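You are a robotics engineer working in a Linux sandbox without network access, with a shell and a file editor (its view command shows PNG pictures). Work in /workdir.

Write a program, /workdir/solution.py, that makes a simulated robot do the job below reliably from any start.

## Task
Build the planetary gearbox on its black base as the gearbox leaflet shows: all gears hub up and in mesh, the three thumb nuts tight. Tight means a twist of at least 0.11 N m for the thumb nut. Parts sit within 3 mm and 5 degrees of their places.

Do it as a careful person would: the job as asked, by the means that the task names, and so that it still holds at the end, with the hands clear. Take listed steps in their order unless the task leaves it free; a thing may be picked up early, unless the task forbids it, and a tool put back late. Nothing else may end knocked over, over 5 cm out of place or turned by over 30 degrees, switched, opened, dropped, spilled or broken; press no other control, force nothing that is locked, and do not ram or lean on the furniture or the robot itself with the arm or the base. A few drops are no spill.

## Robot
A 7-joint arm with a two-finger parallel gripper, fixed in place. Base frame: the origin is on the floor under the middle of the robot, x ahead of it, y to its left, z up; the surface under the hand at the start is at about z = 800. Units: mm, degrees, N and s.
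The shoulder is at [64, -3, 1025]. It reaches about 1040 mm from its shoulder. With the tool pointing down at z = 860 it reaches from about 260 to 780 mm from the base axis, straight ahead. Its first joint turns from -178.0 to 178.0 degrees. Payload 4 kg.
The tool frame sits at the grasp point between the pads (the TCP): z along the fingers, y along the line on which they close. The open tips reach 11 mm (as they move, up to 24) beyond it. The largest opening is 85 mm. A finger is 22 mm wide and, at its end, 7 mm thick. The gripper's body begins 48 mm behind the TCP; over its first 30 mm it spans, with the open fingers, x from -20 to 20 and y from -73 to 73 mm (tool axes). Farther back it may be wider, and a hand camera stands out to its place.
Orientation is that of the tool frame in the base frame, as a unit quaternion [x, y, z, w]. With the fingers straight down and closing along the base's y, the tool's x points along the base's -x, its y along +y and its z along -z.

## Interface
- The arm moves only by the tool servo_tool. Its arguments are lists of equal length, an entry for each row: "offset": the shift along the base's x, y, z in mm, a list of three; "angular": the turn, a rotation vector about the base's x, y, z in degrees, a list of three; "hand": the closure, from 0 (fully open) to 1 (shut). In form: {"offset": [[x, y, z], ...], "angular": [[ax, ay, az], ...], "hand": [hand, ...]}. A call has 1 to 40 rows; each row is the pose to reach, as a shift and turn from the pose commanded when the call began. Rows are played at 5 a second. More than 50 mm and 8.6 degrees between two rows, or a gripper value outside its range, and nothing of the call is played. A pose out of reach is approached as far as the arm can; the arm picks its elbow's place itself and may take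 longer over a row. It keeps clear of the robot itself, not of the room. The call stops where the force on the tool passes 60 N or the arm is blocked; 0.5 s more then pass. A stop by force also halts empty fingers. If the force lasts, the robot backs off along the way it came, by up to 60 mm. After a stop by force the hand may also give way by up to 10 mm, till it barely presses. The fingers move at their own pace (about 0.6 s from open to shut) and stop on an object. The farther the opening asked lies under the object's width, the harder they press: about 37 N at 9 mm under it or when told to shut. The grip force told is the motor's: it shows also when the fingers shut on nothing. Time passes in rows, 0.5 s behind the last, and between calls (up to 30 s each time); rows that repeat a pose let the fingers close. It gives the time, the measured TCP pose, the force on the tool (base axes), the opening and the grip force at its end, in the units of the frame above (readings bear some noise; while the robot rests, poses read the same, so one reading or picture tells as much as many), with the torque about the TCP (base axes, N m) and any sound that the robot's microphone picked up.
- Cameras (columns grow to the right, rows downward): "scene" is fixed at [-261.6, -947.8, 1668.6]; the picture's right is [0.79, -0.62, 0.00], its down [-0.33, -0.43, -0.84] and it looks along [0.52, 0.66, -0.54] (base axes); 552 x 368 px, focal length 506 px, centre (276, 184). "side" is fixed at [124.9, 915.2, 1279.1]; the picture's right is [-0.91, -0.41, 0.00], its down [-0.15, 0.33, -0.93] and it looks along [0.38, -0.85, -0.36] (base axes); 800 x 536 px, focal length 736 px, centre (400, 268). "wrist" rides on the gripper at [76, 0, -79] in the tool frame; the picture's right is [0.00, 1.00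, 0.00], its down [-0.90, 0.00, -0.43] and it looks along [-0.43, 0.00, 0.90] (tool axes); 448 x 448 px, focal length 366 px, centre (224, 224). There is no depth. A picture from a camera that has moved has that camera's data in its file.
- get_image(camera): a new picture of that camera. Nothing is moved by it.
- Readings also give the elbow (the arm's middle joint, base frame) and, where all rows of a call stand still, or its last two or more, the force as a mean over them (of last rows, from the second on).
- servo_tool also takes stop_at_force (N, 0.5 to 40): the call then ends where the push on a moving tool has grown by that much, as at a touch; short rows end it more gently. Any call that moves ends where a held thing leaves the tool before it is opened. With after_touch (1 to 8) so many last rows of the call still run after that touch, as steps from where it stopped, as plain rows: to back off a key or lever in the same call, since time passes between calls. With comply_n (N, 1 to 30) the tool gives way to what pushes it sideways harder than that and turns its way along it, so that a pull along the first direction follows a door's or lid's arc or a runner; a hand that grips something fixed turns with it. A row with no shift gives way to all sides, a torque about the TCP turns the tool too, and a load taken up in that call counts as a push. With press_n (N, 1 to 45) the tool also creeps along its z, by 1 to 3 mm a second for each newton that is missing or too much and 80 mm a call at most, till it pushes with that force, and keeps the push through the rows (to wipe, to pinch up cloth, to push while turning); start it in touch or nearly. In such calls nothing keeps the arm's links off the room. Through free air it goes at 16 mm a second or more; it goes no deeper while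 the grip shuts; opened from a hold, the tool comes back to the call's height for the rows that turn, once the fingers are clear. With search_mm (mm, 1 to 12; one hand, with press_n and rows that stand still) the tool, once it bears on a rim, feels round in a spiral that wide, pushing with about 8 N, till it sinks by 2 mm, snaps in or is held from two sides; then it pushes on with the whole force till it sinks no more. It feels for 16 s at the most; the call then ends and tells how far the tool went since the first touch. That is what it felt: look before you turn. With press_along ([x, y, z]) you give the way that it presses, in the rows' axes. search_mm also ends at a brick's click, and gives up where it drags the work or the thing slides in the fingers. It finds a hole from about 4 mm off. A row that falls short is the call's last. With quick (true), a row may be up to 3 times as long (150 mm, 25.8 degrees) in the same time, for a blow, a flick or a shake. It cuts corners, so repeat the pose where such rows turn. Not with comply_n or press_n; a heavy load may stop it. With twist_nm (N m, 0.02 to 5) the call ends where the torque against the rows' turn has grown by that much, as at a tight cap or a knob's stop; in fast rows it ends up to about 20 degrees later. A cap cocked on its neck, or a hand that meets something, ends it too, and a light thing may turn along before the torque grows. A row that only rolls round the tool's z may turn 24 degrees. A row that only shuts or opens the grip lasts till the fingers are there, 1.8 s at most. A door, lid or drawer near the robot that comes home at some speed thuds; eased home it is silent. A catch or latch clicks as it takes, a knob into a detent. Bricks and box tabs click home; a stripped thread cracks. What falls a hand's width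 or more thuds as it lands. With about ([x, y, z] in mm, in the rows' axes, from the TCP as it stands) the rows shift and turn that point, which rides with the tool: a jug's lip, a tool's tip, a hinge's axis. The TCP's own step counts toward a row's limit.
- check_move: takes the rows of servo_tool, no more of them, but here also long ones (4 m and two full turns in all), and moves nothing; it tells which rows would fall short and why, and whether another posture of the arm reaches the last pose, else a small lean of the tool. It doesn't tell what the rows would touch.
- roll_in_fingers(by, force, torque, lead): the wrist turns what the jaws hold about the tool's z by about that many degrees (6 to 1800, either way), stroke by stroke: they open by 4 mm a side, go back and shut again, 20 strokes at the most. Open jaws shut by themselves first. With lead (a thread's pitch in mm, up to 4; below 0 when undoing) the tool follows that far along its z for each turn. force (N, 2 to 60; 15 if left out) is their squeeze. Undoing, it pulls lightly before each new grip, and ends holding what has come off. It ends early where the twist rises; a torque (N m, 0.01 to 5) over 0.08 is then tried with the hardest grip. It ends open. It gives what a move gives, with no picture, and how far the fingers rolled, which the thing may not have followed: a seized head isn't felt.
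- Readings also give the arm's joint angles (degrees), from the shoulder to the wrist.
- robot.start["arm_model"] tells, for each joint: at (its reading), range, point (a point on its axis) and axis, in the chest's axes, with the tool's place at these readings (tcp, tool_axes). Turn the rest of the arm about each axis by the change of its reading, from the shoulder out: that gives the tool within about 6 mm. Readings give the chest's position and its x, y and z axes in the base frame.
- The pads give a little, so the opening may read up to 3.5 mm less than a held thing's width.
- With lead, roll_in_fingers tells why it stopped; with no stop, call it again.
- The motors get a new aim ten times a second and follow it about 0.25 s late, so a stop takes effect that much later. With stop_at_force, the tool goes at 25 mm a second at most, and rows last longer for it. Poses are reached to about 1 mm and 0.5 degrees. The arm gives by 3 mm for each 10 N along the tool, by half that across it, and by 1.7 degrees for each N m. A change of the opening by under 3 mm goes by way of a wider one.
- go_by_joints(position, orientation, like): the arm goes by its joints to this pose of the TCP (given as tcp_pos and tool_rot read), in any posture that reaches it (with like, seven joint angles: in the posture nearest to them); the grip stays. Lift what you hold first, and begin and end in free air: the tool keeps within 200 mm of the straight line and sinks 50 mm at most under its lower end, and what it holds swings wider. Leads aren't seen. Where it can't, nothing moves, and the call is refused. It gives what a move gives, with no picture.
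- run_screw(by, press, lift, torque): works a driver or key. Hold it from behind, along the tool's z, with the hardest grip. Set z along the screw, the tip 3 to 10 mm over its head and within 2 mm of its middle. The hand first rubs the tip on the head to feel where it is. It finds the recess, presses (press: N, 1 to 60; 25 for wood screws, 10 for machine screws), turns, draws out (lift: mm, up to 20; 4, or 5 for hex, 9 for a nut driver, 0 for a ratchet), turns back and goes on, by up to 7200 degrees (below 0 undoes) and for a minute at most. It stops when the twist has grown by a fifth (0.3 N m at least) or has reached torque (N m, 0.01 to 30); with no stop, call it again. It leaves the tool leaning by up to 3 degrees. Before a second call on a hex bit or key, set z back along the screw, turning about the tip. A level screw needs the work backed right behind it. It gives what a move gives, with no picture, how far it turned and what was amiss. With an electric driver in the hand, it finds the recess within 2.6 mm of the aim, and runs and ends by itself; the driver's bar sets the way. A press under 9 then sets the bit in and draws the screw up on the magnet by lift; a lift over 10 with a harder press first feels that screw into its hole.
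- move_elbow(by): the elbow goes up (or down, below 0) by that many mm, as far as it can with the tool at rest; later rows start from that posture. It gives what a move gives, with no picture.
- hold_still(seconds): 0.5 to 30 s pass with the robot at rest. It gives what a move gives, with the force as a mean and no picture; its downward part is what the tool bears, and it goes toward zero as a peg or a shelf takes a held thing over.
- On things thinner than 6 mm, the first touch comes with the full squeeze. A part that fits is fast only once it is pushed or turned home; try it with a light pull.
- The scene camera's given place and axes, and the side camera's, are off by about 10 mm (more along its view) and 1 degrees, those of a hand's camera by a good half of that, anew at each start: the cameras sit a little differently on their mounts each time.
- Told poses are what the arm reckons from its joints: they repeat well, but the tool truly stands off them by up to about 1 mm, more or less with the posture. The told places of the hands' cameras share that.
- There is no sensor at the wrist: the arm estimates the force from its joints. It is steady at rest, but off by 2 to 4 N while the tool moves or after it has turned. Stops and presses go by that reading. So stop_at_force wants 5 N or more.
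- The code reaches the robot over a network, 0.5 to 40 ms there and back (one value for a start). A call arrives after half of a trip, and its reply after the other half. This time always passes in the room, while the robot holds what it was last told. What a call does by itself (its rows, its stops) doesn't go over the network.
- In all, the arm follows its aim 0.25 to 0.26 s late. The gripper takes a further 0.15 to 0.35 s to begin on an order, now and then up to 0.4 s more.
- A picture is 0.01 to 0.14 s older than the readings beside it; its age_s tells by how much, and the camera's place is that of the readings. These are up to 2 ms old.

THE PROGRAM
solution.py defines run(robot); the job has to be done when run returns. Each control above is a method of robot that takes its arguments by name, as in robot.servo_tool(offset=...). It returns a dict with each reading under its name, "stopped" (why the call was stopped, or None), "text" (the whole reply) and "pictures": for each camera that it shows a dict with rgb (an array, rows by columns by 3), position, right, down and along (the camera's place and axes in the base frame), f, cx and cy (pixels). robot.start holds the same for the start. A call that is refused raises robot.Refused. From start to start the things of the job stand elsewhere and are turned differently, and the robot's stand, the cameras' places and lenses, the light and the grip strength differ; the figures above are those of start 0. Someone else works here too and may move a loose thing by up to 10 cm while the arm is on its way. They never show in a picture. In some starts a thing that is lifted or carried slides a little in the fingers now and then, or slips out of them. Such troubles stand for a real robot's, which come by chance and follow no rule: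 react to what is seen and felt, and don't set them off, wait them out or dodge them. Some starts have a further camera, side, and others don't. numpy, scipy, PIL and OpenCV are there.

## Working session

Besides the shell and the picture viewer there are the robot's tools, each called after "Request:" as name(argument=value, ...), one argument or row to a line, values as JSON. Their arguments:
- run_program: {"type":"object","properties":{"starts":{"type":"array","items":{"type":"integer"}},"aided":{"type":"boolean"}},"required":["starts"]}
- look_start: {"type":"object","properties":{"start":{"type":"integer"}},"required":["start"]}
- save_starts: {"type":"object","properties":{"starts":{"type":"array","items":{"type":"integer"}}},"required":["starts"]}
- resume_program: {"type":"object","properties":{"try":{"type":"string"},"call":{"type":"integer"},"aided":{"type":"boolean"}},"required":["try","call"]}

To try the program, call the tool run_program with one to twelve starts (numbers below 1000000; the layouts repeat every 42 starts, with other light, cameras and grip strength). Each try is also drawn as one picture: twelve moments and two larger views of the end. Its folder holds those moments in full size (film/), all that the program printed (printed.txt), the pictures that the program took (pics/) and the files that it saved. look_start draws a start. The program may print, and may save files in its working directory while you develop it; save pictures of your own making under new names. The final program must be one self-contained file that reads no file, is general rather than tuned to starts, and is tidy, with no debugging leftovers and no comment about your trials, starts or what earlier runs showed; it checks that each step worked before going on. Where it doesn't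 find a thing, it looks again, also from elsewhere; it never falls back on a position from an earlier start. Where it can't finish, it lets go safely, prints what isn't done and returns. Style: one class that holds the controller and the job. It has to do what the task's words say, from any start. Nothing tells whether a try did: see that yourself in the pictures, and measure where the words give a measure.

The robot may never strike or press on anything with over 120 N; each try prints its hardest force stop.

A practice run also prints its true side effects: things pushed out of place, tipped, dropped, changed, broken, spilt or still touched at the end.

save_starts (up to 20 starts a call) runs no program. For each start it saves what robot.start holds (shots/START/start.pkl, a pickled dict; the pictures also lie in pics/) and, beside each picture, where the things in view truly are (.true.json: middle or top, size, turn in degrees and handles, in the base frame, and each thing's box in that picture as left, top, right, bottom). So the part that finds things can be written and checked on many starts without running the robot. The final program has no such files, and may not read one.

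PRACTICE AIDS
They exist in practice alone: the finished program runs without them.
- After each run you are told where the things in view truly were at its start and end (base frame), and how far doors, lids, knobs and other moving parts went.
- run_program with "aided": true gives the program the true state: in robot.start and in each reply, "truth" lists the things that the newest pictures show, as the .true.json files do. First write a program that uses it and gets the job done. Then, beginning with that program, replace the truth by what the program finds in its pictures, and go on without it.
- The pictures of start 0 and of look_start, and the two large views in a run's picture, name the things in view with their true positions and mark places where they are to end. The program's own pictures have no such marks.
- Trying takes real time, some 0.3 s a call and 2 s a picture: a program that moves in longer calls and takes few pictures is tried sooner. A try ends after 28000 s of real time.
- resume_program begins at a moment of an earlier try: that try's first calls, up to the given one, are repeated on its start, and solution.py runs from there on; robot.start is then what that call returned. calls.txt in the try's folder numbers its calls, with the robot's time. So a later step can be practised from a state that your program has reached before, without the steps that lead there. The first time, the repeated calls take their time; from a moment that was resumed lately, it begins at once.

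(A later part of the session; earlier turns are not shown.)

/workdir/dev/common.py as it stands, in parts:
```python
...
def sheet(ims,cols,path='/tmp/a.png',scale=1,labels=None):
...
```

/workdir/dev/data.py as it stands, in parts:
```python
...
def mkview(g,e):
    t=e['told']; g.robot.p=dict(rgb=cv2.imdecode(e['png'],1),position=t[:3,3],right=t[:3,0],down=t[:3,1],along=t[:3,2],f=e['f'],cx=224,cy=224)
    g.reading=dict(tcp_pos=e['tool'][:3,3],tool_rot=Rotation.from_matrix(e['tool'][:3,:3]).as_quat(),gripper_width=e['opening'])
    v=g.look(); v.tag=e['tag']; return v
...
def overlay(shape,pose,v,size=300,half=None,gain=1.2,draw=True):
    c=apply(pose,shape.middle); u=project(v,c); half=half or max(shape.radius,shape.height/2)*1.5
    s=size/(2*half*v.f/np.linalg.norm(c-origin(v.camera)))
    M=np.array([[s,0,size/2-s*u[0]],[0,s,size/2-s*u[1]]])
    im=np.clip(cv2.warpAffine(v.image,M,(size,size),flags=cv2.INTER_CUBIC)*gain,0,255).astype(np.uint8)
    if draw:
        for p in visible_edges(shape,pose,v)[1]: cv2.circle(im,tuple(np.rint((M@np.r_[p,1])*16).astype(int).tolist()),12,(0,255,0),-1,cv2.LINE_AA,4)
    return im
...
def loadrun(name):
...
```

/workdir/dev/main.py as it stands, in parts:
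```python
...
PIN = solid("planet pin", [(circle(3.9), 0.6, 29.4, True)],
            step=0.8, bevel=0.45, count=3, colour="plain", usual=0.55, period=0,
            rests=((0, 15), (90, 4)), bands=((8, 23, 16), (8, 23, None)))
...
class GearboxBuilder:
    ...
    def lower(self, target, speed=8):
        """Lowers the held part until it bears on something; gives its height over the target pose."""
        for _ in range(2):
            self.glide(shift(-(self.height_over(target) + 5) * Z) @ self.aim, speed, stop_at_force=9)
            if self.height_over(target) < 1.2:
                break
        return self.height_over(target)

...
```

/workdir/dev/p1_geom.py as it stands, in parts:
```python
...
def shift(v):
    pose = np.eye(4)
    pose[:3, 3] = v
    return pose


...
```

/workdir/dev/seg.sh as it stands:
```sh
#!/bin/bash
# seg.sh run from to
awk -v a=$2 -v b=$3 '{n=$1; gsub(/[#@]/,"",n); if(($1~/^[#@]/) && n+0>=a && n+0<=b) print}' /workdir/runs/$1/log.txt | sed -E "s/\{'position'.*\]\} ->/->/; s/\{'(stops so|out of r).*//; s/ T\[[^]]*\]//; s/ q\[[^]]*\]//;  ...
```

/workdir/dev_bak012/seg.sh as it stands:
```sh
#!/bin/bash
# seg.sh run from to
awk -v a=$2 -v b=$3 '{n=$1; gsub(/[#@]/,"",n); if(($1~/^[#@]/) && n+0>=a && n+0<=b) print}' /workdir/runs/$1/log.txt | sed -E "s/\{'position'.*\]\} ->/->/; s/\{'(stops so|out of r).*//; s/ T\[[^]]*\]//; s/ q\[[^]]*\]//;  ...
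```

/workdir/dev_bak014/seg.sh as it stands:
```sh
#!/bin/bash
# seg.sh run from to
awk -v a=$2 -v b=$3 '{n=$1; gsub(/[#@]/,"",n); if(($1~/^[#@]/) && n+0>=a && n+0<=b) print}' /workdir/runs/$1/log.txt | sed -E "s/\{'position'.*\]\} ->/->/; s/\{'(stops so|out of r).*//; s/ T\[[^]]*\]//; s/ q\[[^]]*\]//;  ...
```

Request:
run_program(
  starts=[66,67,69,70,71,72,73,74,76,77],
  aided=true,
)

```text
start 66: the program ran to its end; ended at 1411 s after 768 calls; force stops 0; side effects: none; picture: runs/015_start66/film.png
truly, at the start (base frame, mm): planet pin middle [472.0, 406.0, 815.0], turned 155.0 degrees; planet gear middle [702.0, 440.0, 810.0], turned 16.0 degrees; planet pin middle [615.0, 219.0, 823.0], turned -50.0 degrees; planet gear middle [466.0, 239.0, 810.0], turned -103.0 degrees; planet pin middle [563.0, 238.0, 823.0], turned -173.0 degrees; planet gear middle [580.0, -46.0, 818.0], turned -155.0 degrees; sun gear middle [687.0, 277.0, 810.0], turned 16.0 degrees; ring gear middle [460.0, 107.0, 834.0], turned 153.0 degrees; bearing bridge middle [490.0, -215.0, 817.0], turned -131.0 degrees; thumb nut middle [571.0, -128.0, 815.0], turned 166.0 degrees; thumb nut middle [644.0, -31.0, 815.0], turned -138.0 degrees; thumb nut middle [788.0, -59.0, 807.0], turned 34.0 degrees
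truly, at the end (base frame, mm): planet pin middle [625.0, 126.0, 871.0], turned 145.0 degrees; planet gear middle [625.0, 85.0, 876.0], turned 97.0 degrees; planet pin middle [589.0, 105.0, 871.0], turned -91.0 degrees; planet gear middle [589.0, 105.0, 876.0], turned 126.0 degrees; planet pin middle [625.0, 84.0, 871.0], turned 124.0 degrees; planet gear middle [625.0, 126.0, 876.0], turned -113.0 degrees; sun gear middle [613.0, 105.0, 876.0], turned -23.0 degrees; ring gear middle [613.0, 105.0, 900.0], turned 147.0 degrees; bearing bridge middle [627.0, 105.0, 916.0], turned -90.0 degrees; thumb nut middle [668.0, 105.0, 926.0], turned 130.0 degrees; thumb nut middle [585.0, 57.0, 926.0], turned -67.0 degrees; thumb nut middle [585.0, 153.0, 926.0], turned -1.0 degrees; gearbox base middle [620.0, 105.0, 860.0], turned -90.0 degrees; ring board middle [575.0, -144.0, 804.0], turned -103.0 degrees
The gearbox is built and its three thumb nuts are tight.
fitted 12 real 1905 cpu 182 MB 301

start 67: the program ran to its end; ended at 1679 s after 951 calls; force stops 0; side effects: bridge nut on the floor; picture: runs/015_start67/film.png
truly, at the start (base frame, mm): planet pin middle [500.0, 126.0, 815.0], turned 54.0 degrees; planet gear middle [692.0, 153.0, 810.0], turned -30.0 degrees; planet pin middle [654.0, 68.0, 815.0], turned -167.0 degrees; planet gear middle [451.0, 142.0, 810.0], turned -48.0 degrees; planet pin middle [463.0, -156.0, 815.0], turned 175.0 degrees; planet gear middle [622.0, 258.0, 818.0], turned -112.0 degrees; sun gear middle [711.0, 88.0, 810.0], turned -28.0 degrees; ring gear middle [483.0, -240.0, 839.0], turned -68.0 degrees; bearing bridge middle [479.0, -486.0, 814.0], turned 125.0 degrees; thumb nut middle [664.0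, -324.0, 815.0], turned 90.0 degrees; thumb nut middle [565.0, -192.0, 807.0], turned -170.0 degrees; thumb nut middle [595.0, -267.0, 815.0], turned 49.0 degrees; gear board middle [583.0, 148.0, 809.0], turned -90.0 degrees
truly, at the end (base frame, mm): planet pin middle [625.0, -116.0, 871.0], turned 17.0 degrees; planet gear middle [589.0, -95.0, 876.0], turned -41.0 degrees; planet gear middle [625.0, -116.0, 876.0], turned -132.0 degrees; planet pin middle [625.0, -75.0, 871.0], turned -105.0 degrees; planet gear middle [625.0, -75.0, 876.0], turned -73.0 degrees; sun gear middle [613.0, -95.0, 876.0], turned -93.0 degrees; ring gear middle [613.0, -95.0, 900.0], turned -69.0 degrees; bearing bridge middle [607.0, -108.0, 916.0], turned 150.0 degrees; thumb nut middle [668.0, -95.0, 926.0], turned 74.0 degrees; thumb nut middle [-1114.0, 1829.0, 11.0], turned 123.0 degrees; thumb nut middle [909.0, -119.0, 807.0], turned 148.0 degrees; gearbox base middle [620.0, -95.0, 860.0], turned -90.0 degrees; gear board middle [583.0, 148.0, 809.0], turned -90.0 degrees
truly, parts that move: vise release button slides from 0 (shut) to 6 (open) mm: -0 at the start, -0 to -0 on the way, -0 at the end; vise handle turns from 0 (shut) to 360 (open) degrees: 0 at the start, 0 to 0 on the way, 0 at the end
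Not finished: harness: too many surveys. Still to fit: 2 x thumb nut.
fitted 10 real 2044 cpu 219 MB 308

start 69: the program ran to its end; ended at 1314 s after 691 calls; force stops 0; side effects: none; picture: runs/015_start69/film.png
truly, at the start (base frame, mm): planet pin middle [527.0, 459.0, 815.0], turned 50.0 degrees; planet gear middle [491.0, 513.0, 810.0], turned -114.0 degrees; planet pin middle [494.0, 464.0, 815.0], turned -111.0 degrees; planet gear middle [519.0, 414.0, 818.0], turned 167.0 degrees; planet pin middle [603.0, 358.0, 815.0], turned 76.0 degrees; planet gear middle [407.0, 176.0, 810.0], turned -32.0 degrees; sun gear middle [624.0, 69.0, 810.0], turned 178.0 degrees; ring gear middle [425.0, -69.0, 842.0], turned 57.0 degrees; bearing bridge middle [408.0, -253.0, 817.0], turned -132.0 degrees; thumb nut middle [574.0, -12.0, 815.0], turned -108.0 degrees; thumb nut middle [526.0, -233.0, 815.0], turned 1.0 degrees; thumb nut middle [541.0, -126.0, 815.0], turned 21.0 degrees; gear board middle [505.0, 308.0, 809.0], turned -90.0 degrees; gearbox base middle [520.0, 105.0, 860.0], turned -90.0 degrees
truly, at the end (base frame, mm): planet pin middle [525.0, 126.0, 871.0], turned 76.0 degrees; planet gear middle [491.0, 513.0, 810.0], turned -114.0 degrees; planet pin middle [541.0, 29.0, 804.0], turned 67.0 degrees; planet gear middle [481.0, 396.0, 818.0], turned 167.0 degrees; planet pin middle [525.0, 84.0, 871.0], turned -42.0 degrees; planet gear middle [407.0, 176.0, 810.0], turned -32.0 degrees; sun gear middle [624.0, 69.0, 810.0], turned 178.0 degrees; ring gear middle [425.0, -69.0, 842.0], turned 57.0 degrees; bearing bridge middle [408.0, -253.0, 817.0], turned -132.0 degrees; thumb nut middle [574.0, -12.0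, 815.0], turned -108.0 degrees; thumb nut middle [526.0, -233.0, 815.0], turned 1.0 degrees; thumb nut middle [541.0, -126.0, 815.0], turned 21.0 degrees; gearbox base middle [520.0, 105.0, 860.0], turned -90.0 degrees; gear board middle [505.0, 308.0, 809.0], turned -90.0 degrees; ring board middle [480.0, -135.0, 804.0], turned -90.0 degrees
truly, parts that move: vise release button slides from 0 (shut) to 6 (open) mm: -0 at the start, -0 to -0 on the way, -0 at the end; vise handle turns from 0 (shut) to 360 (open) degrees: 0 at the start, 0 to 0 on the way, 0 at the end
Not finished: harness: too many surveys. Still to fit: 1 x planet pin, 1 x sun gear, 3 x planet gear, 1 x ring gear, 1 x bearing bridge, 3 x thumb nut.
fitted 2 real 1782 cpu 288 MB 307

start 70: the program ran to its end; ended at 904 s after 499 calls; force stops 0; side effects: none; picture: runs/015_start70/film.png
truly, at the start (base frame, mm): planet pin middle [618.0, 446.0, 815.0], turned 162.0 degrees; planet gear middle [567.0, 233.0, 818.0], turned -173.0 degrees; planet pin middle [508.0, 108.0, 815.0], turned -173.0 degrees; planet gear middle [749.0, -53.0, 810.0], turned -116.0 degrees; planet pin middle [517.0, 82.0, 815.0], turned 178.0 degrees; planet gear middle [470.0, 221.0, 810.0], turned 95.0 degrees; sun gear middle [669.0, 249.0, 810.0], turned 138.0 degrees; ring gear middle [739.0, -214.0, 842.0], turned -49.0 degrees; bearing bridge middle [598.0, -321.0, 817.0], turned -111.0 degrees; thumb nut middle [650.0, -103.0, 807.0], turned 173.0 degrees; thumb nut middle [449.0, -216.0, 807.0], turned -11.0 degrees; thumb nut middle [683.0, -369.0, 815.0], turned -45.0 degrees; gearbox base middle [620.0, 5.0, 860.0], turned -90.0 degrees; gear board middle [590.0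, 225.0, 809.0], turned -90.0 degrees
truly, at the end (base frame, mm): planet pin middle [625.0, 26.0, 871.0], turned 168.0 degrees; planet gear middle [625.0, -15.0, 876.0], turned 101.0 degrees; planet pin middle [589.0, 5.0, 871.0], turned 176.0 degrees; planet gear middle [625.0, 26.0, 876.0], turned -51.0 degrees; planet pin middle [625.0, -16.0, 871.0], turned -147.0 degrees; planet gear middle [590.0, 5.0, 876.0], turned -23.0 degrees; sun gear middle [613.0, 5.0, 876.0], turned 96.0 degrees; ring gear middle [614.0, 6.0, 900.0], turned -32.0 degrees; bearing bridge middle [627.0, 6.0, 916.0], turned -90.0 degrees; thumb nut middle [650.0, -103.0, 807.0], turned 173.0 degrees; thumb nut middle [586.0, 53.0, 926.0], turned 15.0 degrees; thumb nut middle [668.0, 5.0, 926.0], turned -72.0 degrees; gearbox base middle [620.0, 5.0, 860.0], turned -90.0 degrees; gear board middle [590.0, 225.0, 809.0], turned -90.0 degrees
truly, parts that move: vise release button slides from 0 (shut) to 6 (open) mm: -0 at the start, -0 to -0 on the way, -0 at the end; vise handle turns from 0 (shut) to 360 (open) degrees: 0 at the start, 0 to 0 on the way, 0 at the end
Not finished: a thumb nut does not get tight. Still to fit: 1 x thumb nut.
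fitted 11 real 1331 cpu 106 MB 301

start 71: the program ran to its end; ended at 2374 s after 1313 calls; force stops 0; side effects: none; picture: runs/015_start71/film.png
truly, at the start (base frame, mm): planet pin middle [467.0, 204.0, 815.0], turned 71.0 degrees; planet gear middle [704.0, 113.0, 810.0], turned -132.0 degrees; planet pin middle [506.0, 206.0, 815.0], turned -147.0 degrees; planet gear middle [484.0, 125.0, 810.0], turned 180.0 degrees; planet pin middle [794.0, -81.0, 815.0], turned 38.0 degrees; planet gear middle [490.0, 251.0, 810.0], turned -1.0 degrees; sun gear middle [538.0, 64.0, 815.0], turned -76.0 degrees; ring gear middle [482.0, -82.0, 834.0], turned -161.0 degrees; bearing bridge middle [613.0, -426.0, 816.0], turned 93.0 degrees; thumb nut middle [814.0, -178.0, 807.0], turned 117.0 degrees; thumb nut middle [477.0, -293.0, 809.0], turned 81.0 degrees; thumb nut middle [647.0, -198.0, 815.0], turned 111.0 degrees; ring board middle [580.0, -285.0, 804.0], turned -90.0 degrees; gearbox base middle [620.0, -45.0, 860.0], turned -90.0 degrees
truly, at the end (base frame, mm): planet pin middle [589.0, -46.0, 871.0], turned 34.0 degrees; planet gear middle [589.0, -46.0, 876.0], turned -157.0 degrees; planet pin middle [625.0, -66.0, 871.0], turned -38.0 degrees; planet gear middle [624.0, -24.0, 876.0], turned -99.0 degrees; planet pin middle [625.0, -24.0, 871.0], turned 78.0 degrees; planet gear middle [624.0, -66.0, 876.0], turned -110.0 degrees; sun gear middle [613.0, -45.0, 876.0], turned -122.0 degrees; ring gear middle [614.0, -44.0, 900.0], turned -155.0 degrees; bearing bridge middle [603.0, 107.0, 817.0], turned -168.0 degrees; thumb nut middle [814.0, -178.0, 807.0], turned 117.0 degrees; thumb nut middle [477.0, -292.0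, 809.0], turned 80.0 degrees; thumb nut middle [647.0, -198.0, 815.0], turned 111.0 degrees; gearbox base middle [620.0, -45.0, 860.0], turned -90.0 degrees; gear board middle [601.0, 188.0, 809.0], turned -90.0 degrees
truly, parts that move: vise handle turns from 0 (shut) to 360 (open) degrees: 0 at the start, 0 to 0 on the way, 0 at the end
Not finished: the bearing bridge could not be taken and fitted. Still to fit: 1 x bearing bridge, 3 x thumb nut.
fitted 8 real 2787 cpu 458 MB 304

start 72: the program ran to its end; ended at 1463 s after 729 calls; force stops 0; side effects: none; picture: runs/015_start72/film.png
truly, at the start (base frame, mm): planet pin middle [556.0, 344.0, 815.0], turned -94.0 degrees; planet gear middle [393.0, 108.0, 810.0], turned -57.0 degrees; planet pin middle [401.0, 67.0, 815.0], turned 171.0 degrees; planet gear middle [581.0, 170.0, 810.0], turned -125.0 degrees; planet pin middle [601.0, -55.0, 815.0], turned -15.0 degrees; planet gear middle [352.0, 276.0, 810.0], turned -22.0 degrees; sun gear middle [454.0, 290.0, 818.0], turned 108.0 degrees; ring gear middle [384.0, -44.0, 839.0], turned 29.0 degrees; bearing bridge middle [519.0, -301.0, 817.0], turned -26.0 degrees; thumb nut middle [487.0, -141.0, 815.0], turned 171.0 degrees; thumb nut middle [605.0, -97.0, 807.0], turned -79.0 degrees; thumb nut middle [600.0, -163.0, 807.0], turned 123.0 degrees; gearbox base middle [520.0, 55.0, 860.0], turned -90.0 degrees; ring board middle [480.0, -185.0, 804.0], turned -90.0 degrees; gear board middle [490.0, 275.0, 809.0], turned -90.0 degrees
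truly, at the end (base frame, mm): planet pin middle [525.0, 34.0, 871.0], turned -161.0 degrees; planet gear middle [393.0, 108.0, 810.0], turned -57.0 degrees; planet pin middle [482.0, 132.0, 804.0], turned 50.0 degrees; planet gear middle [581.0, 170.0, 810.0], turned -125.0 degrees; planet pin middle [525.0, 75.0, 871.0], turned 49.0 degrees; planet gear middle [352.0, 276.0, 810.0], turned -22.0 degrees; sun gear middle [464.0, 353.0, 818.0], turned 108.0 degrees; ring gear middle [384.0, -44.0, 839.0], turned 29.0 degrees; bearing bridge middle [519.0, -301.0, 817.0], turned -26.0 degrees; thumb nut middle [487.0, -141.0, 815.0], turned 171.0 degrees; thumb nut middle [605.0, -97.0, 807.0], turned -79.0 degrees; thumb nut middle [600.0, -163.0, 807.0], turned 123.0 degrees; gearbox base middle [520.0, 55.0, 860.0], turned -90.0 degrees; gear board middle [490.0, 275.0, 809.0], turned -90.0 degrees; ring board middle [480.0, -185.0, 804.0], turned -90.0 degrees; gearbox leaflet middle [752.0, 227.0, 933.0], turned -89.0 degrees
truly, parts that move: silver housing bushing slides from 0 (shut) to 12 (open) mm: 0 at the start, 0 to 0 on the way, 0 at the end; vise handle turns from 0 (shut) to 360 (open) degrees: 0 at the start, 0 to 0 on the way, 0 at the end; vise release button slides from 0 (shut) to 6 (open) mm: -0 at the start, -0 to -0 on the way, -0 at the end
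Not finished: harness: too many surveys. Still to fit: 1 x planet pin, 1 x sun gear, 3 x planet gear, 1 x ring gear, 1 x bearing bridge, 3 x thumb nut.
fitted 2 real 1875 cpu 326 MB 304

start 73: the program ran to its end; ended at 1876 s after 1043 calls; force stops 0; side effects: none; picture: runs/015_start73/film.png
truly, at the start (base frame, mm): planet pin middle [729.0, 103.0, 815.0], turned -131.0 degrees; planet gear middle [749.0, 240.0, 810.0], turned 138.0 degrees; planet pin middle [508.0, 219.0, 815.0], turned 92.0 degrees; planet gear middle [606.0, 292.0, 818.0], turned -139.0 degrees; planet pin middle [736.0, 188.0, 815.0], turned 43.0 degrees; planet gear middle [541.0, 18.0, 810.0], turned 131.0 degrees; sun gear middle [528.0, -102.0, 810.0], turned 110.0 degrees; ring gear middle [801.0, -209.0, 834.0], turned -1.0 degrees; bearing bridge middle [523.0, -364.0, 817.0], turned 154.0 degrees; thumb nut middle [734.0, -353.0, 807.0], turned -92.0 degrees; thumb nut middle [520.0, -44.0, 807.0], turned -138.0 degrees; thumb nut middle [648.0, -238.0, 815.0], turned 168.0 degrees; gearbox base middle [670.0, -45.0, 860.0], turned -90.0 degrees; ring board middle [597.0, -288.0, 804.0], turned -86.0 degrees
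truly, at the end (base frame, mm): planet gear middle [640.0, -42.0, 876.0], turned 101.0 degrees; planet pin middle [677.0, -22.0, 871.0], turned 121.0 degrees; planet gear middle [675.0, -65.0, 876.0], turned 168.0 degrees; planet pin middle [640.0, -42.0, 871.0], turned -85.0 degrees; planet gear middle [677.0, -22.0, 876.0], turned -160.0 degrees; sun gear middle [664.0, -43.0, 876.0], turned -96.0 degrees; ring gear middle [801.0, -209.0, 834.0], turned -1.0 degrees; bearing bridge middle [523.0, -364.0, 817.0], turned 154.0 degrees; thumb nut middle [734.0, -353.0, 807.0], turned -92.0 degrees; thumb nut middle [520.0, -44.0, 807.0], turned -138.0 degrees; thumb nut middle [648.0, -238.0, 815.0], turned 168.0 degrees; gearbox base middle [671.0, -43.0, 860.0], turned -92.0 degrees; gear board middle [638.0, 184.0, 809.0], turned -90.0 degrees
truly, parts that move: vise handle turns from 0 (shut) to 360 (open) degrees: 0 at the start, 0 to 0 on the way, 0 at the end; vise release button slides from 0 (shut) to 6 (open) mm: -0 at the start, -0 to -0 on the way, -0 at the end
Not finished: harness: too many surveys. Still to fit: 1 x planet gear, 1 x ring gear, 1 x bearing bridge, 3 x thumb nut.
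fitted 6 real 2578 cpu 596 MB 305

start 74: the program ran to its end; ended at 1638 s after 934 calls; force stops 0; side effects: none; picture: runs/015_start74/film.png
truly, at the start (base frame, mm): planet pin middle [424.0, 85.0, 815.0], turned -18.0 degrees; planet gear middle [587.0, 200.0, 815.0], turned 28.0 degrees; planet pin middle [597.0, -161.0, 823.0], turned 70.0 degrees; planet gear middle [645.0, 57.0, 810.0], turned 41.0 degrees; planet pin middle [616.0, 254.0, 815.0], turned -108.0 degrees; planet gear middle [431.0, 269.0, 810.0], turned 22.0 degrees; sun gear middle [418.0, 175.0, 810.0], turned -24.0 degrees; ring gear middle [431.0, -25.0, 834.0], turned -56.0 degrees; bearing bridge middle [542.0, -443.0, 814.0], turned 144.0 degrees; thumb nut middle [408.0, -367.0, 807.0], turned 38.0 degrees; thumb nut middle [455.0, -314.0, 815.0], turned 141.0 degrees; thumb nut middle [670.0, -75.0, 807.0], turned 113.0 degrees; gear board middle [523.0, 180.0, 809.0], turned -90.0 degrees; gearbox leaflet middle [809.0, 184.0, 933.0], turned -90.0 degrees; gearbox base middle [570.0, -45.0, 860.0], turned -90.0 degrees
truly, at the end (base frame, mm): planet pin middle [575.0, -66.0, 871.0], turned -76.0 degrees; planet gear middle [575.0, -25.0, 876.0], turned 64.0 degrees; planet pin middle [539.0, -45.0, 871.0], turned 76.0 degrees; planet pin middle [575.0, -25.0, 871.0], turned 53.0 degrees; planet gear middle [540.0, -45.0, 876.0], turned 64.0 degrees; sun gear middle [563.0, -45.0, 876.0], turned -79.0 degrees; ring gear middle [564.0, -45.0, 900.0], turned -54.0 degrees; bearing bridge middle [577.0, -45.0, 916.0], turned -90.0 degrees; thumb nut middle [618.0, -45.0, 926.0], turned 12.0 degrees; thumb nut middle [536.0, -93.0, 926.0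], turned -34.0 degrees; thumb nut middle [536.0, 3.0, 926.0], turned 43.0 degrees; gearbox base middle [570.0, -45.0, 860.0], turned -90.0 degrees; ring board middle [539.0, -287.0, 804.0], turned -91.0 degrees; gear board middle [523.0, 180.0, 809.0], turned -90.0 degrees
truly, parts that move: vise release button slides from 0 (shut) to 6 (open) mm: -0 at the start, -0 to -0 on the way, -0 at the end
Not finished: a thumb nut does not get tight. Still to fit: nothing.
fitted 12 real 2033 cpu 184 MB 302

start 76: the program ran to its end; ended at 1104 s after 587 calls; force stops 0; side effects: none; picture: runs/015_start76/film.png
truly, at the start (base frame, mm): planet pin middle [527.0, -299.0, 815.0], turned 159.0 degrees; planet gear middle [569.0, -232.0, 810.0], turned 97.0 degrees; planet pin middle [506.0, -143.0, 823.0], turned 124.0 degrees; planet gear middle [261.0, -326.0, 810.0], turned -62.0 degrees; planet pin middle [302.0, -311.0, 815.0], turned -106.0 degrees; planet gear middle [493.0, -382.0, 810.0], turned 132.0 degrees; sun gear middle [434.0, -86.0, 810.0], turned 138.0 degrees; ring gear middle [178.0, -384.0, 839.0], turned -50.0 degrees; bearing bridge middle [15.0, -491.0, 813.0], turned 113.0 degrees; thumb nut middle [137.0, -457.0, 815.0], turned 48.0 degrees; thumb nut middle [151.0, -520.0, 815.0], turned -55.0 degrees; thumb nut middle [144.0, -581.0, 815.0], turned -139.0 degrees; gearbox base middle [336.0, -400.0, 860.0], turned -135.0 degrees; gear board middle [470.0, -223.0, 809.0], turned -135.0 degrees; ring board middle [138.0, -541.0, 804.0], turned -135.0 degrees
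truly, at the end (base frame, mm): planet pin middle [314.0, -378.0, 871.0], turned 129.0 degrees; planet gear middle [354.0, -388.0, 876.0], turned 114.0 degrees; planet pin middle [354.0, -388.0, 871.0], turned -152.0 degrees; planet gear middle [325.0, -418.0, 876.0], turned 51.0 degrees; planet pin middle [325.0, -418.0, 871.0], turned 18.0 degrees; planet gear middle [448.0, -385.0, 814.0], turned -164.0 degrees; sun gear middle [331.0, -395.0, 876.0], turned 83.0 degrees; ring gear middle [178.0, -384.0, 839.0], turned -50.0 degrees; bearing bridge middle [15.0, -491.0, 813.0], turned 113.0 degrees; thumb nut middle [137.0, -457.0, 815.0], turned 48.0 degrees; thumb nut middle [151.0, -520.0, 815.0], turned -55.0 degrees; thumb nut middle [144.0, -581.0, 815.0], turned -139.0 degrees; gearbox base middle [336.0, -400.0, 860.0], turned -135.0 degrees; gear board middle [470.0, -223.0, 809.0], turned -135.0 degrees; ring board middle [138.0, -541.0, 804.0], turned -135.0 degrees
truly, parts that move: vise release button slides from 0 (shut) to 6 (open) mm: -0 at the start, -0 to -0 on the way, -0 at the end; vise handle turns from 0 (shut) to 360 (open) degrees: 0 at the start, 0 to 0 on the way, 0 at the end
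Not finished: no planet gear was found. Still to fit: 1 x planet gear, 1 x ring gear, 1 x bearing bridge, 3 x thumb nut.
fitted 6 real 1961 cpu 596 MB 299

start 77: the program ran to its end; ended at 1777 s after 995 calls; force stops 0; side effects: none; picture: runs/015_start77/film.png
truly, at the start (base frame, mm): planet pin middle [497.0, 410.0, 815.0], turned 109.0 degrees; planet gear middle [676.0, 107.0, 810.0], turned -97.0 degrees; planet pin middle [642.0, 123.0, 823.0], turned 47.0 degrees; planet gear middle [464.0, 307.0, 810.0], turned -94.0 degrees; planet pin middle [728.0, -91.0, 815.0], turned -164.0 degrees; planet gear middle [658.0, 240.0, 814.0], turned 51.0 degrees; sun gear middle [467.0, 189.0, 810.0], turned 159.0 degrees; ring gear middle [478.0, -34.0, 834.0], turned -150.0 degrees; bearing bridge middle [583.0, -357.0, 817.0], turned 69.0 degrees; thumb nut middle [772.0, -59.0, 807.0], turned 63.0 degrees; thumb nut middle [671.0, -375.0, 815.0], turned 103.0 degrees; thumb nut middle [469.0, -174.0, 807.0], turned -177.0 degrees; gearbox base middle [620.0, 5.0, 860.0], turned -90.0 degrees; gear board middle [590.0, 225.0, 809.0], turned -90.0 degrees; ring board middle [651.0, -265.0, 804.0], turned -105.0 degrees
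truly, at the end (base frame, mm): planet pin middle [625.0, 26.0, 871.0], turned 127.0 degrees; planet gear middle [625.0, 26.0, 876.0], turned -88.0 degrees; planet pin middle [496.0, 60.0, 804.0], turned 60.0 degrees; planet gear middle [590.0, 5.0, 876.0], turned -119.0 degrees; planet pin middle [625.0, -16.0, 871.0], turned 167.0 degrees; planet gear middle [624.0, -16.0, 876.0], turned -30.0 degrees; sun gear middle [613.0, 5.0, 876.0], turned 163.0 degrees; ring gear middle [613.0, 5.0, 900.0], turned -145.0 degrees; bearing bridge middle [606.0, -7.0, 916.0], turned 150.0 degrees; thumb nut middle [157.0, 33.0, 53.0], turned 91.0 degrees; thumb nut middle [668.0, 5.0, 926.0], turned 75.0 degrees; thumb nut middle [585.0, 53.0, 926.0], turned 168.0 degrees; gearbox base middle [620.0, 5.0, 860.0], turned -90.0 degrees; gear board middle [590.0, 226.0, 809.0], turned -90.0 degrees
truly, parts that move: vise handle turns from 0 (shut) to 360 (open) degrees: 0 at the start, 0 to 0 on the way, 0 at the end
Not finished: harness: too many surveys. Still to fit: 1 x thumb nut.
fitted 11 real 2319 cpu 305 MB 309
```

```bash
cd /workdir/dev; cat > drops.py <<'E'
import re,sys,glob
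for d in sorted(glob.glob(f'/workdir/runs/{sys.argv[1]}*')):
    print('==',d.split('/')[-1]); on=False; o=[]
    for l in open(d+'/log.txt'):
        m=re.match(r'@(\d+) v(\d+) ([A-Z_]+) ?(.*)',l)
        if not m: continue
        n,v,k,r=m.groups(); nums=re.findall(r'-?\d+\.?\d*',r)
        if k=='DROP': on=True; o=[f"@{n} {r.split('[')[0]}{[round(float(x)) for x in nums[:3]]}:"]
        elif not on: continue
        elif k=='FIT': print('  ',*o,'OK'); on=False
        elif k=='SURVEY': o.append(f'S(v{v})')
        elif k=='INSPECT': o.append(f"{'I' if r[0]=='T' else 'i'}{float(nums[4]):.1f}"+(f"/t{float(nums[3]):.0f}/z{float(nums[2]):.0f}" if r[0]=='T' else ''))
        elif k=='CONFIRM': o.append(f"{'C' if r[0]=='T' else 'c'}{nums[0]}")
        elif k=='PLAN_RESCUE': o.append('noplan' if 'None' in r else 'rescue')
        elif k in('PICK','SET_DOWN','INSERT','START_THREAD'):
            if len(o)>1: o.append(k[:4] if r[0]=='T' else f'!{k[:4].lower()}@{n}')
        elif k=='FOLLOW_BASE': o.append('F')
    if on: print('  ',*o,'FAILED')
E
python3 drops.py 015
```

```text
== 015_start66
   @406 planet gear [-3, -23, 55]: c0.21 S(v167) I1.1/t1/z810 PICK INSE C1.18 OK
   @580 thumb nut [37, 13, 73]: c-0.06 S(v223) I1.1/t6/z808 PICK SET_ I1.1/t7/z816 PICK STAR C1.03 OK
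== 015_start67
   @240 sun gear [-67, -9, 51]: c0.04 S(v114) I1.3/t0/z811 !pick@307 I1.3/t1/z810 !pick@323 S(v145) I1.2/t1/z811 PICK SET_ I1.6/t0/z811 PICK INSE C1.34 OK
   @561 thumb nut [51, -58, 89]: c0.15 S(v220) I1.1/t5/z816 PICK STAR C1.09 OK
   @683 thumb nut [-28, 48, 88]: c-0.09 S(v261) i0.6 I0.7/t177/z809 noplan S(v291) S(v315) i0.3 S(v342) I0.6/t167/z935 rescue !pick@930 i0.0 I0.7/t176/z809 noplan FAILED
== 015_start69
   @109 planet pin [44, 44, 31]: c0.43 S(v67) I1.1/t0/z880 PICK INSE C0.95 OK
   @210 planet pin [-12, -96, 32]: c0.44 S(v102) I1.1/t1/z815 PICK INSE C1.30 OK
== 015_start70
   @492 thumb nut [-28, 48, 71]: C0.90 FAILED
== 015_start71
   @142 planet pin [12, -21, 24]: c0.02 S(v77) I0.9/t89/z870 PICK SET_ I1.0/t89/z811 PICK SET_ I1.0/t1/z823 PICK INSE C1.27 OK
   @297 planet pin [7, 61, 33]: c0.49 S(v124) I1.1/t90/z870 PICK SET_ I1.2/t89/z812 PICK SET_ I1.2/t0/z823 PICK INSE C1.36 OK
   @472 sun gear [-65, 16, 34]: c-0.06 S(v175) I1.6/t121/z812 PICK SET_ I1.2/t90/z821 PICK SET_ I1.6/t0/z818 PICK INSE C1.43 OK
   @619 planet gear [12, 21, 43]: c-0.00 S(v222) I1.4/t30/z892 PICK SET_ I1.3/t1/z818 PICK INSE C1.52 OK
   @748 planet gear [-28, -58, 68]: c0.13 S(v265) I1.2/t0/z810 PICK INSE C1.52 OK
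   @919 planet gear [22, 7, 59]: c0.15 S(v318) I1.2/t125/z878 rescue PICK SET_ I1.2/t125/z820 PICK SET_ I0.9/t90/z822 PICK SET_ I0.8/t90/z822 PICK SET_ I1.4/t0/z818 PICK INSE C1.17 OK
   @1113 ring gear [1, 7, 77]: C1.12 OK
   @1135 bearing bridge [4, 48, 102]: c0.02 S(v382) I0.9/t1/z829 !pick@1205 I0.9/t0/z829 !pick@1218 I0.9/t0/z829 !pick@1232 I0.9/t0/z829 !pick@1246 I0.9/t0/z829 !pick@1259 I0.9/t0/z829 !pick@1272 I0.9/t1/z829 !pick@1285 I0.9/t0/z829 !pick@1299 I0.9/t0/z829 !pick@1312 FAILED
== 015_start72
   @95 planet pin [-15, 81, 30]: c0.36 S(v66) i0.5 i0.5 i0.5 i0.1 I1.3/t0/z814 PICK INSE C1.13 OK
== 015_start73
   @94 planet pin [12, 21, 17]: c0.35 S(v66) I1.0/t90/z870 PICK !set_@169 S(v94) I0.8/t90/z870 rescue PICK SET_ i0.5 i0.5 i0.5 i0.4 i0.5 i0.5 I1.0/t90/z812 PICK SET_ I1.3/t1/z823 PICK INSE C0.85 OK
   @415 planet pin [10, 49, 31]: c0.40 S(v165) I1.3/t1/z881 PICK INSE C1.12 OK
   @520 sun gear [0, 0, 43]: c-0.11 S(v202) I1.1/t121/z879 rescue PICK SET_ I1.2/t117/z821 PICK SET_ I1.3/t90/z822 PICK SET_ I1.6/t0/z819 PICK INSE C1.36 OK
   @773 planet gear [-7, -26, 57]: c-0.01 S(v273) I1.4/t0/z818 PICK INSE c0.20 S(v305) i0.0 S(v333) i0.1 S(v360) i0.1 FAILED
== 015_start74
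   @92 planet pin [-29, 7, 19]: c0.42 S(v66) I0.9/t91/z870 PICK SET_ I0.8/t90/z812 PICK SET_ I1.1/t1/z823 PICK INSE C1.14 OK
   @390 planet gear [56, 3, 68]: c0.20 S(v150) I1.0/t129/z812 PICK SET_ I1.0/t90/z822 PICK SET_ I1.3/t1/z819 PICK INSE C1.16 OK
   @542 ring gear [0, 0, 66]: C1.17 OK
   @614 thumb nut [15, 76, 81]: c-0.16 S(v215) I0.9/t180/z807 PICK SET_ I1.0/t179/z815 PICK SET_ I1.0/t179/z815 PICK SET_ I1.0/t179/z816 PICK SET_ I0.8/t89/z819 PICK SET_ I1.1/t3/z815 PICK !star@802 c-0.11 S(v271) I1.0/t1/z807 PICK SET_ I1.1/t7/z816 PICK STAR C0.97 OK
   @927 thumb nut [-28, -48, 78]: C1.06 FAILED
== 015_start76
   @229 planet gear [-32, 71, 48]: c0.13 S(v100) I1.4/t0/z810 PICK INSE C1.51 OK
   @333 planet gear [12, -21, 40]: C1.46 OK
== 015_start77
   @150 planet pin [-90, 39, 18]: C0.85 OK
   @332 planet gear [-24, 0, 44]: c0.11 S(v136) I1.4/t0/z876 PICK SET_ I1.4/t0/z810 PICK INSE C1.16 OK
   @577 thumb nut [15, 64, 74]: c-0.15 S(v208) I1.1/t7/z808 PICK STAR C0.95 OK
   @771 thumb nut [-42, -47, 87]: c-0.09 S(v265) i0.3 S(v292) S(v316) i0.2 S(v343) i0.5 FAILED
```

```bash
cd /workdir/runs; f(){ echo "== $1"; grep -E "^@" 015_start$1/log.txt | awk -v a=$2 -v b=$3 '{n=substr($1,2)+0} n>=a && n<=b' | grep -vE "EMPTY_HAND|PLAN_MOVE \(None" | sed -E 's/ +/ /g; s/\.[0-9]+ ?\]/]/g; s/ \(log error.*//' | cut -c1-125; }; f 69 290 700; f 72 205 740 | head -40; f 76 340 600
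```

```text
== 69
@291 v107 LOWER 0.39
@291 v107 INSERT True
@294 v108 CONFIRM True planet pin 1.30
@294 v108 FIT None
@307 v111 INSPECT False planet pin [536.38 248.03 832] tilt 1.88 score 0.54 was 0.86
@358 v134 SURVEY 
@369 v137 INSPECT False planet pin [535.86 248.12 831] tilt 0.90 score 0.50 was 0.86
@419 v161 SURVEY 
@431 v164 INSPECT False planet pin [519.05 105.29 889] tilt 89.90 score 0.35 was 0.54
@442 v167 INSPECT False planet pin [535.54 308.46 831] tilt 0.38 score 0.54 was 0.80
@454 v170 INSPECT True planet pin [666.56 202.99 815] tilt 2.70 score 0.67 was 0.67
@463 v173 INSPECT False planet pin [667.69 261.24 816] tilt 1.88 score 0.44 was 0.65
@476 v176 INSPECT False planet pin [556.14 25.69 815] tilt 1.13 score 0.34 was 0.63
@482 v179 INSPECT False planet pin [ 401.07 -243.52 812] tilt 90.73 score 0.48 was 0.61
@488 v182 INSPECT False planet pin [575.66 56.57 869] tilt 90.52 score 0.48 was 0.56
@498 v185 INSPECT False planet pin [665.68 231.24 815] tilt 1.02 score 0.47 was 0.54
@509 v188 INSPECT True planet pin [541.88 28.67 803] tilt 89.56 score 0.61 was 0.61
@520 v191 INSPECT False planet pin [532.69 18.74 804] tilt 90.20 score 0.34 was 0.47
@528 v194 INSPECT False planet pin [535.61 248.62 831] tilt 1.33 score 0.59 was 0.46
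@536 v197 INSPECT False planet pin [546.55 193.95 815] tilt 2.34 score 0.23 was 0.45
@536 v197 PLAN_RESCUE (None, None)
@546 v200 INSPECT False planet pin [544.12 31.63 804] tilt 90.22 score 0.42 was 0.61
@597 v223 SURVEY 
@608 v226 INSPECT False planet pin [520.46 114.05 887] tilt 91.68 score 0.33 was 0.60
@618 v229 INSPECT False planet pin [489.58 105.11 880] tilt 1.68 score 0.46 was 0.61
@668 v253 SURVEY 
@679 v256 INSPECT False planet pin [476.94 105.7 868] tilt 91.01 score 0.41 was 0.46
@679 v256 Traceback (most recent call last):
== 72
@206 v83 CHECK_GRIP planet pin [-0.3 0. -0. ] [-0. 0.03 -0] 0.73
@208 v83 LOWER -0.58
@208 v83 INSERT True
@211 v84 CONFIRM True planet pin 1.13
@211 v84 FIT None
@219 v86 INSPECT True planet pin [554.84 342.95 814] tilt 0.30 score 1.04 was 1.04
@228 v88 CHECK_GRIP planet pin [0.15 0. 0] [ 0. -0. -0] 1.12
@229 v88 PICK True planet pin [555.41 342.74 814] pitch 0.00 roll -6.30 gap 11 w 8.00 28.70
@233 v89 CHECK_GRIP planet pin [0.54 0. 0] [ 0. -0.13 -0] 1.31
@235 v89 LOWER 0.05
@235 v89 INSERT True
@238 v90 CONFIRM True planet pin 1.34
@238 v90 FIT None
@249 v93 INSPECT False planet pin [520.11 213.03 831] tilt 1.83 score 0.55 was 0.83
@255 v95 INSPECT True planet pin [668.83 63.62 815] tilt 3.15 score 0.91 was 0.91
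@255 v95 PLAN_RESCUE (None, None)
@263 v98 INSPECT True planet pin [481.1 130.37 802] tilt 88.98 score 0.76 was 0.76
@273 v101 INSPECT False planet pin [530.35 151.28 822] tilt 0.46 score 0.12 was 0.50
@284 v104 INSPECT False planet pin [464.71 -33.48 803] tilt 90.25 score 0.37 was 0.49
@296 v107 INSPECT True planet pin [668.45 89.41 815] tilt 0.58 score 0.61 was 0.61
@305 v110 INSPECT False planet pin [675.78 115.15 803] tilt 90.55 score 0.43 was 0.47
@305 v110 PLAN_RESCUE [483.03 144.48 825] tilt 167.0 spin 79.0 width 29 cost 66.99
@305 v110 PLAN_MOVE [ 532.41 -186.81 833] tilt 167.0 spin 38.8 part [ 524.08 -210.86 812] tilt 89.0 spin -41.7
@312 v111 PICK False planet pin [481.77 131.16 803] pitch 82.54 roll 51.94 gap 6 w 35.10 0.10
@325 v114 INSPECT False planet pin [669.74 90.07 815] tilt 1.00 score 0.56 was 0.61
@374 v138 SURVEY 
@386 v141 INSPECT False planet pin [519.78 63.18 868] tilt 90.28 score 0.25 was 0.50
@395 v144 INSPECT False planet pin [ 570.57 -308.4 822] tilt 0.64 score 0.22 was 0.50
@443 v168 SURVEY 
@450 v171 INSPECT False planet pin [520.32 273.42 830] tilt 1.83 score 0.45 was 0.76
@462 v174 INSPECT False planet pin [480.89 -32.11 804. ] tilt 89.60 score 0.39 was 0.46
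@511 v198 SURVEY 
@523 v201 INSPECT False planet pin [521.47 53.57 891] tilt 88.70 score 0.34 was 0.47
@535 v204 INSPECT False planet pin [669.89 61.26 814] tilt 1.37 score 0.59 was 0.83
@544 v207 INSPECT False planet pin [669.04 118.64 814] tilt 0.74 score 0.50 was 0.78
@551 v210 INSPECT False planet pin [519.49 333.44 830] tilt 1.55 score 0.46 was 0.74
@556 v212 INSPECT True planet pin [481.25 131.28 803] tilt 89.83 score 0.98 was 0.98
@556 v212 PLAN_RESCUE (None, None)
@566 v215 INSPECT False planet pin [467.82 128.02 803] tilt 89.33 score 0.33 was 0.59
== 76
@343 v114 READ_TEETH [8.4, 9.4, 6]
@357 v117 INSPECT False planet gear [ 449.81 -393. 814] tilt 90.13 score 0.52 was 0.51
@405 v141 SURVEY 
@414 v144 INSPECT False planet gear [ 439.37 -299.39 819] tilt 0.00 score 0.00 was 0.37
@463 v168 SURVEY 
@466 v168 INSPECT False planet gear [ 900.73 -229.08 812] tilt 0.00 score 0.00 was 0.44
@516 v191 SURVEY 
@528 v194 INSPECT False planet gear [ 449.02 -390.91 812] tilt 95.05 score 0.33 was 0.58
@576 v218 SURVEY 
@583 v221 INSPECT False planet gear [ 355.82 -380.38 894] tilt 6.21 score 0.32 was 0.34
@583 v221 Traceback (most recent call last):
```

```bash
cd /workdir/dev; export OMP_NUM_THREADS=1 OPENBLAS_NUM_THREADS=1; cat > v.py <<'E'
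from data import *
ims=[];lab=[]
for r,nm,c,ks in ((69,'planet pin',[541,29,804],(186,187,188,198,199,200)),(72,'planet pin',[482,132,804],(96,97,98,111,211,212)),(76,'planet gear',[448,-385,814],(115,116,117,192,193,194))):
    g,E=loadrun(f'015_start{r}'); seen={}
    for k,e in enumerate(E):
        for t in e['truth']:
            if t['name']==nm and t['centre'][2]<830 and not any(np.linalg.norm(np.subtract(t['centre'],s))<3 for s in seen): seen[tuple(t['centre'])]=(k,e['n'],e['tag'])
    print(r,seen)
    for k in ks: ims.append(overlay(PIN,shift(np.array(c)-15*Z),mkview(g,E[k]),size=250,half=55,draw=False)); lab.append(k)
sheet(ims,6,labels=lab)
E
python3 v.py; ./seg.sh 015_start72 307 312
```

```text
69 {(527.0, 459.0, 815.0): (0, 4, 'find_base'), (494.0, 464.0, 815.0): (0, 4, 'find_base'), (603.0, 358.0, 815.0): (0, 4, 'find_base'), (541.0, 29.0, 804.0): (78, 216, 'confirm')}
72 {(556.0, 344.0, 815.0): (0, 5, 'find_base'), (401.0, 67.0, 815.0): (0, 5, 'find_base'), (601.0, -55.0, 815.0): (0, 5, 'find_base'), (482.0, 132.0, 804.0): (41, 101, 'confirm')}
76 {(569.0, -232.0, 810.0): (0, 4, 'find_base'), (261.0, -326.0, 810.0): (0, 4, 'find_base'), (493.0, -382.0, 810.0): (0, 4, 'find_base'), (448.0, -385.0, 814.0): (75, 235, 'confirm')}
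 #307 583.6 go_by {} -> [485.0, 155.0, 872.9] F[1.2, -0.3, -1.3] w35.1/0.0 
 #309 584.6 servo 2r [ 0.32 -2.34 -13.64] [ 0. 0. -0.6] -> [485.5, 152.4, 858.7] F[0.3, 1.9, -1.4] w35.1/0.1 
 #310 586.9 servo 8r [ -1.54 -7.49 -33.13] [-0. 0. 0.] {'stop': 10} -> [484.9, 146.1, 832.5] F[0.1, -1.7, 0.5] w35.1/0.5 stopped in row 8: TOUCH 
 #311 588.2 servo 4r [-0.33 -1.58 -6.97] [-0. 0. 0.] {'stop': 10} -> [485.3, 146.1, 832.4] F[-0.9, 0.7, 0.4] w35.1/0.2 stopped in row 4: TOUCH 
 #312 589.6 servo 4r [ 1.86 9.04 39.99] [-0. 0. 0.] -> [487.7, 155.3, 872.7] F[-1.6, 1.4, -0.3] w35.1/0.1 
@312 v111 PICK False planet pin [481.77 131.16 803.84] pitch 82.54 roll 51.94 gap 6 w 35.10 0.10
@312 v111 EMPTY_HAND None
```

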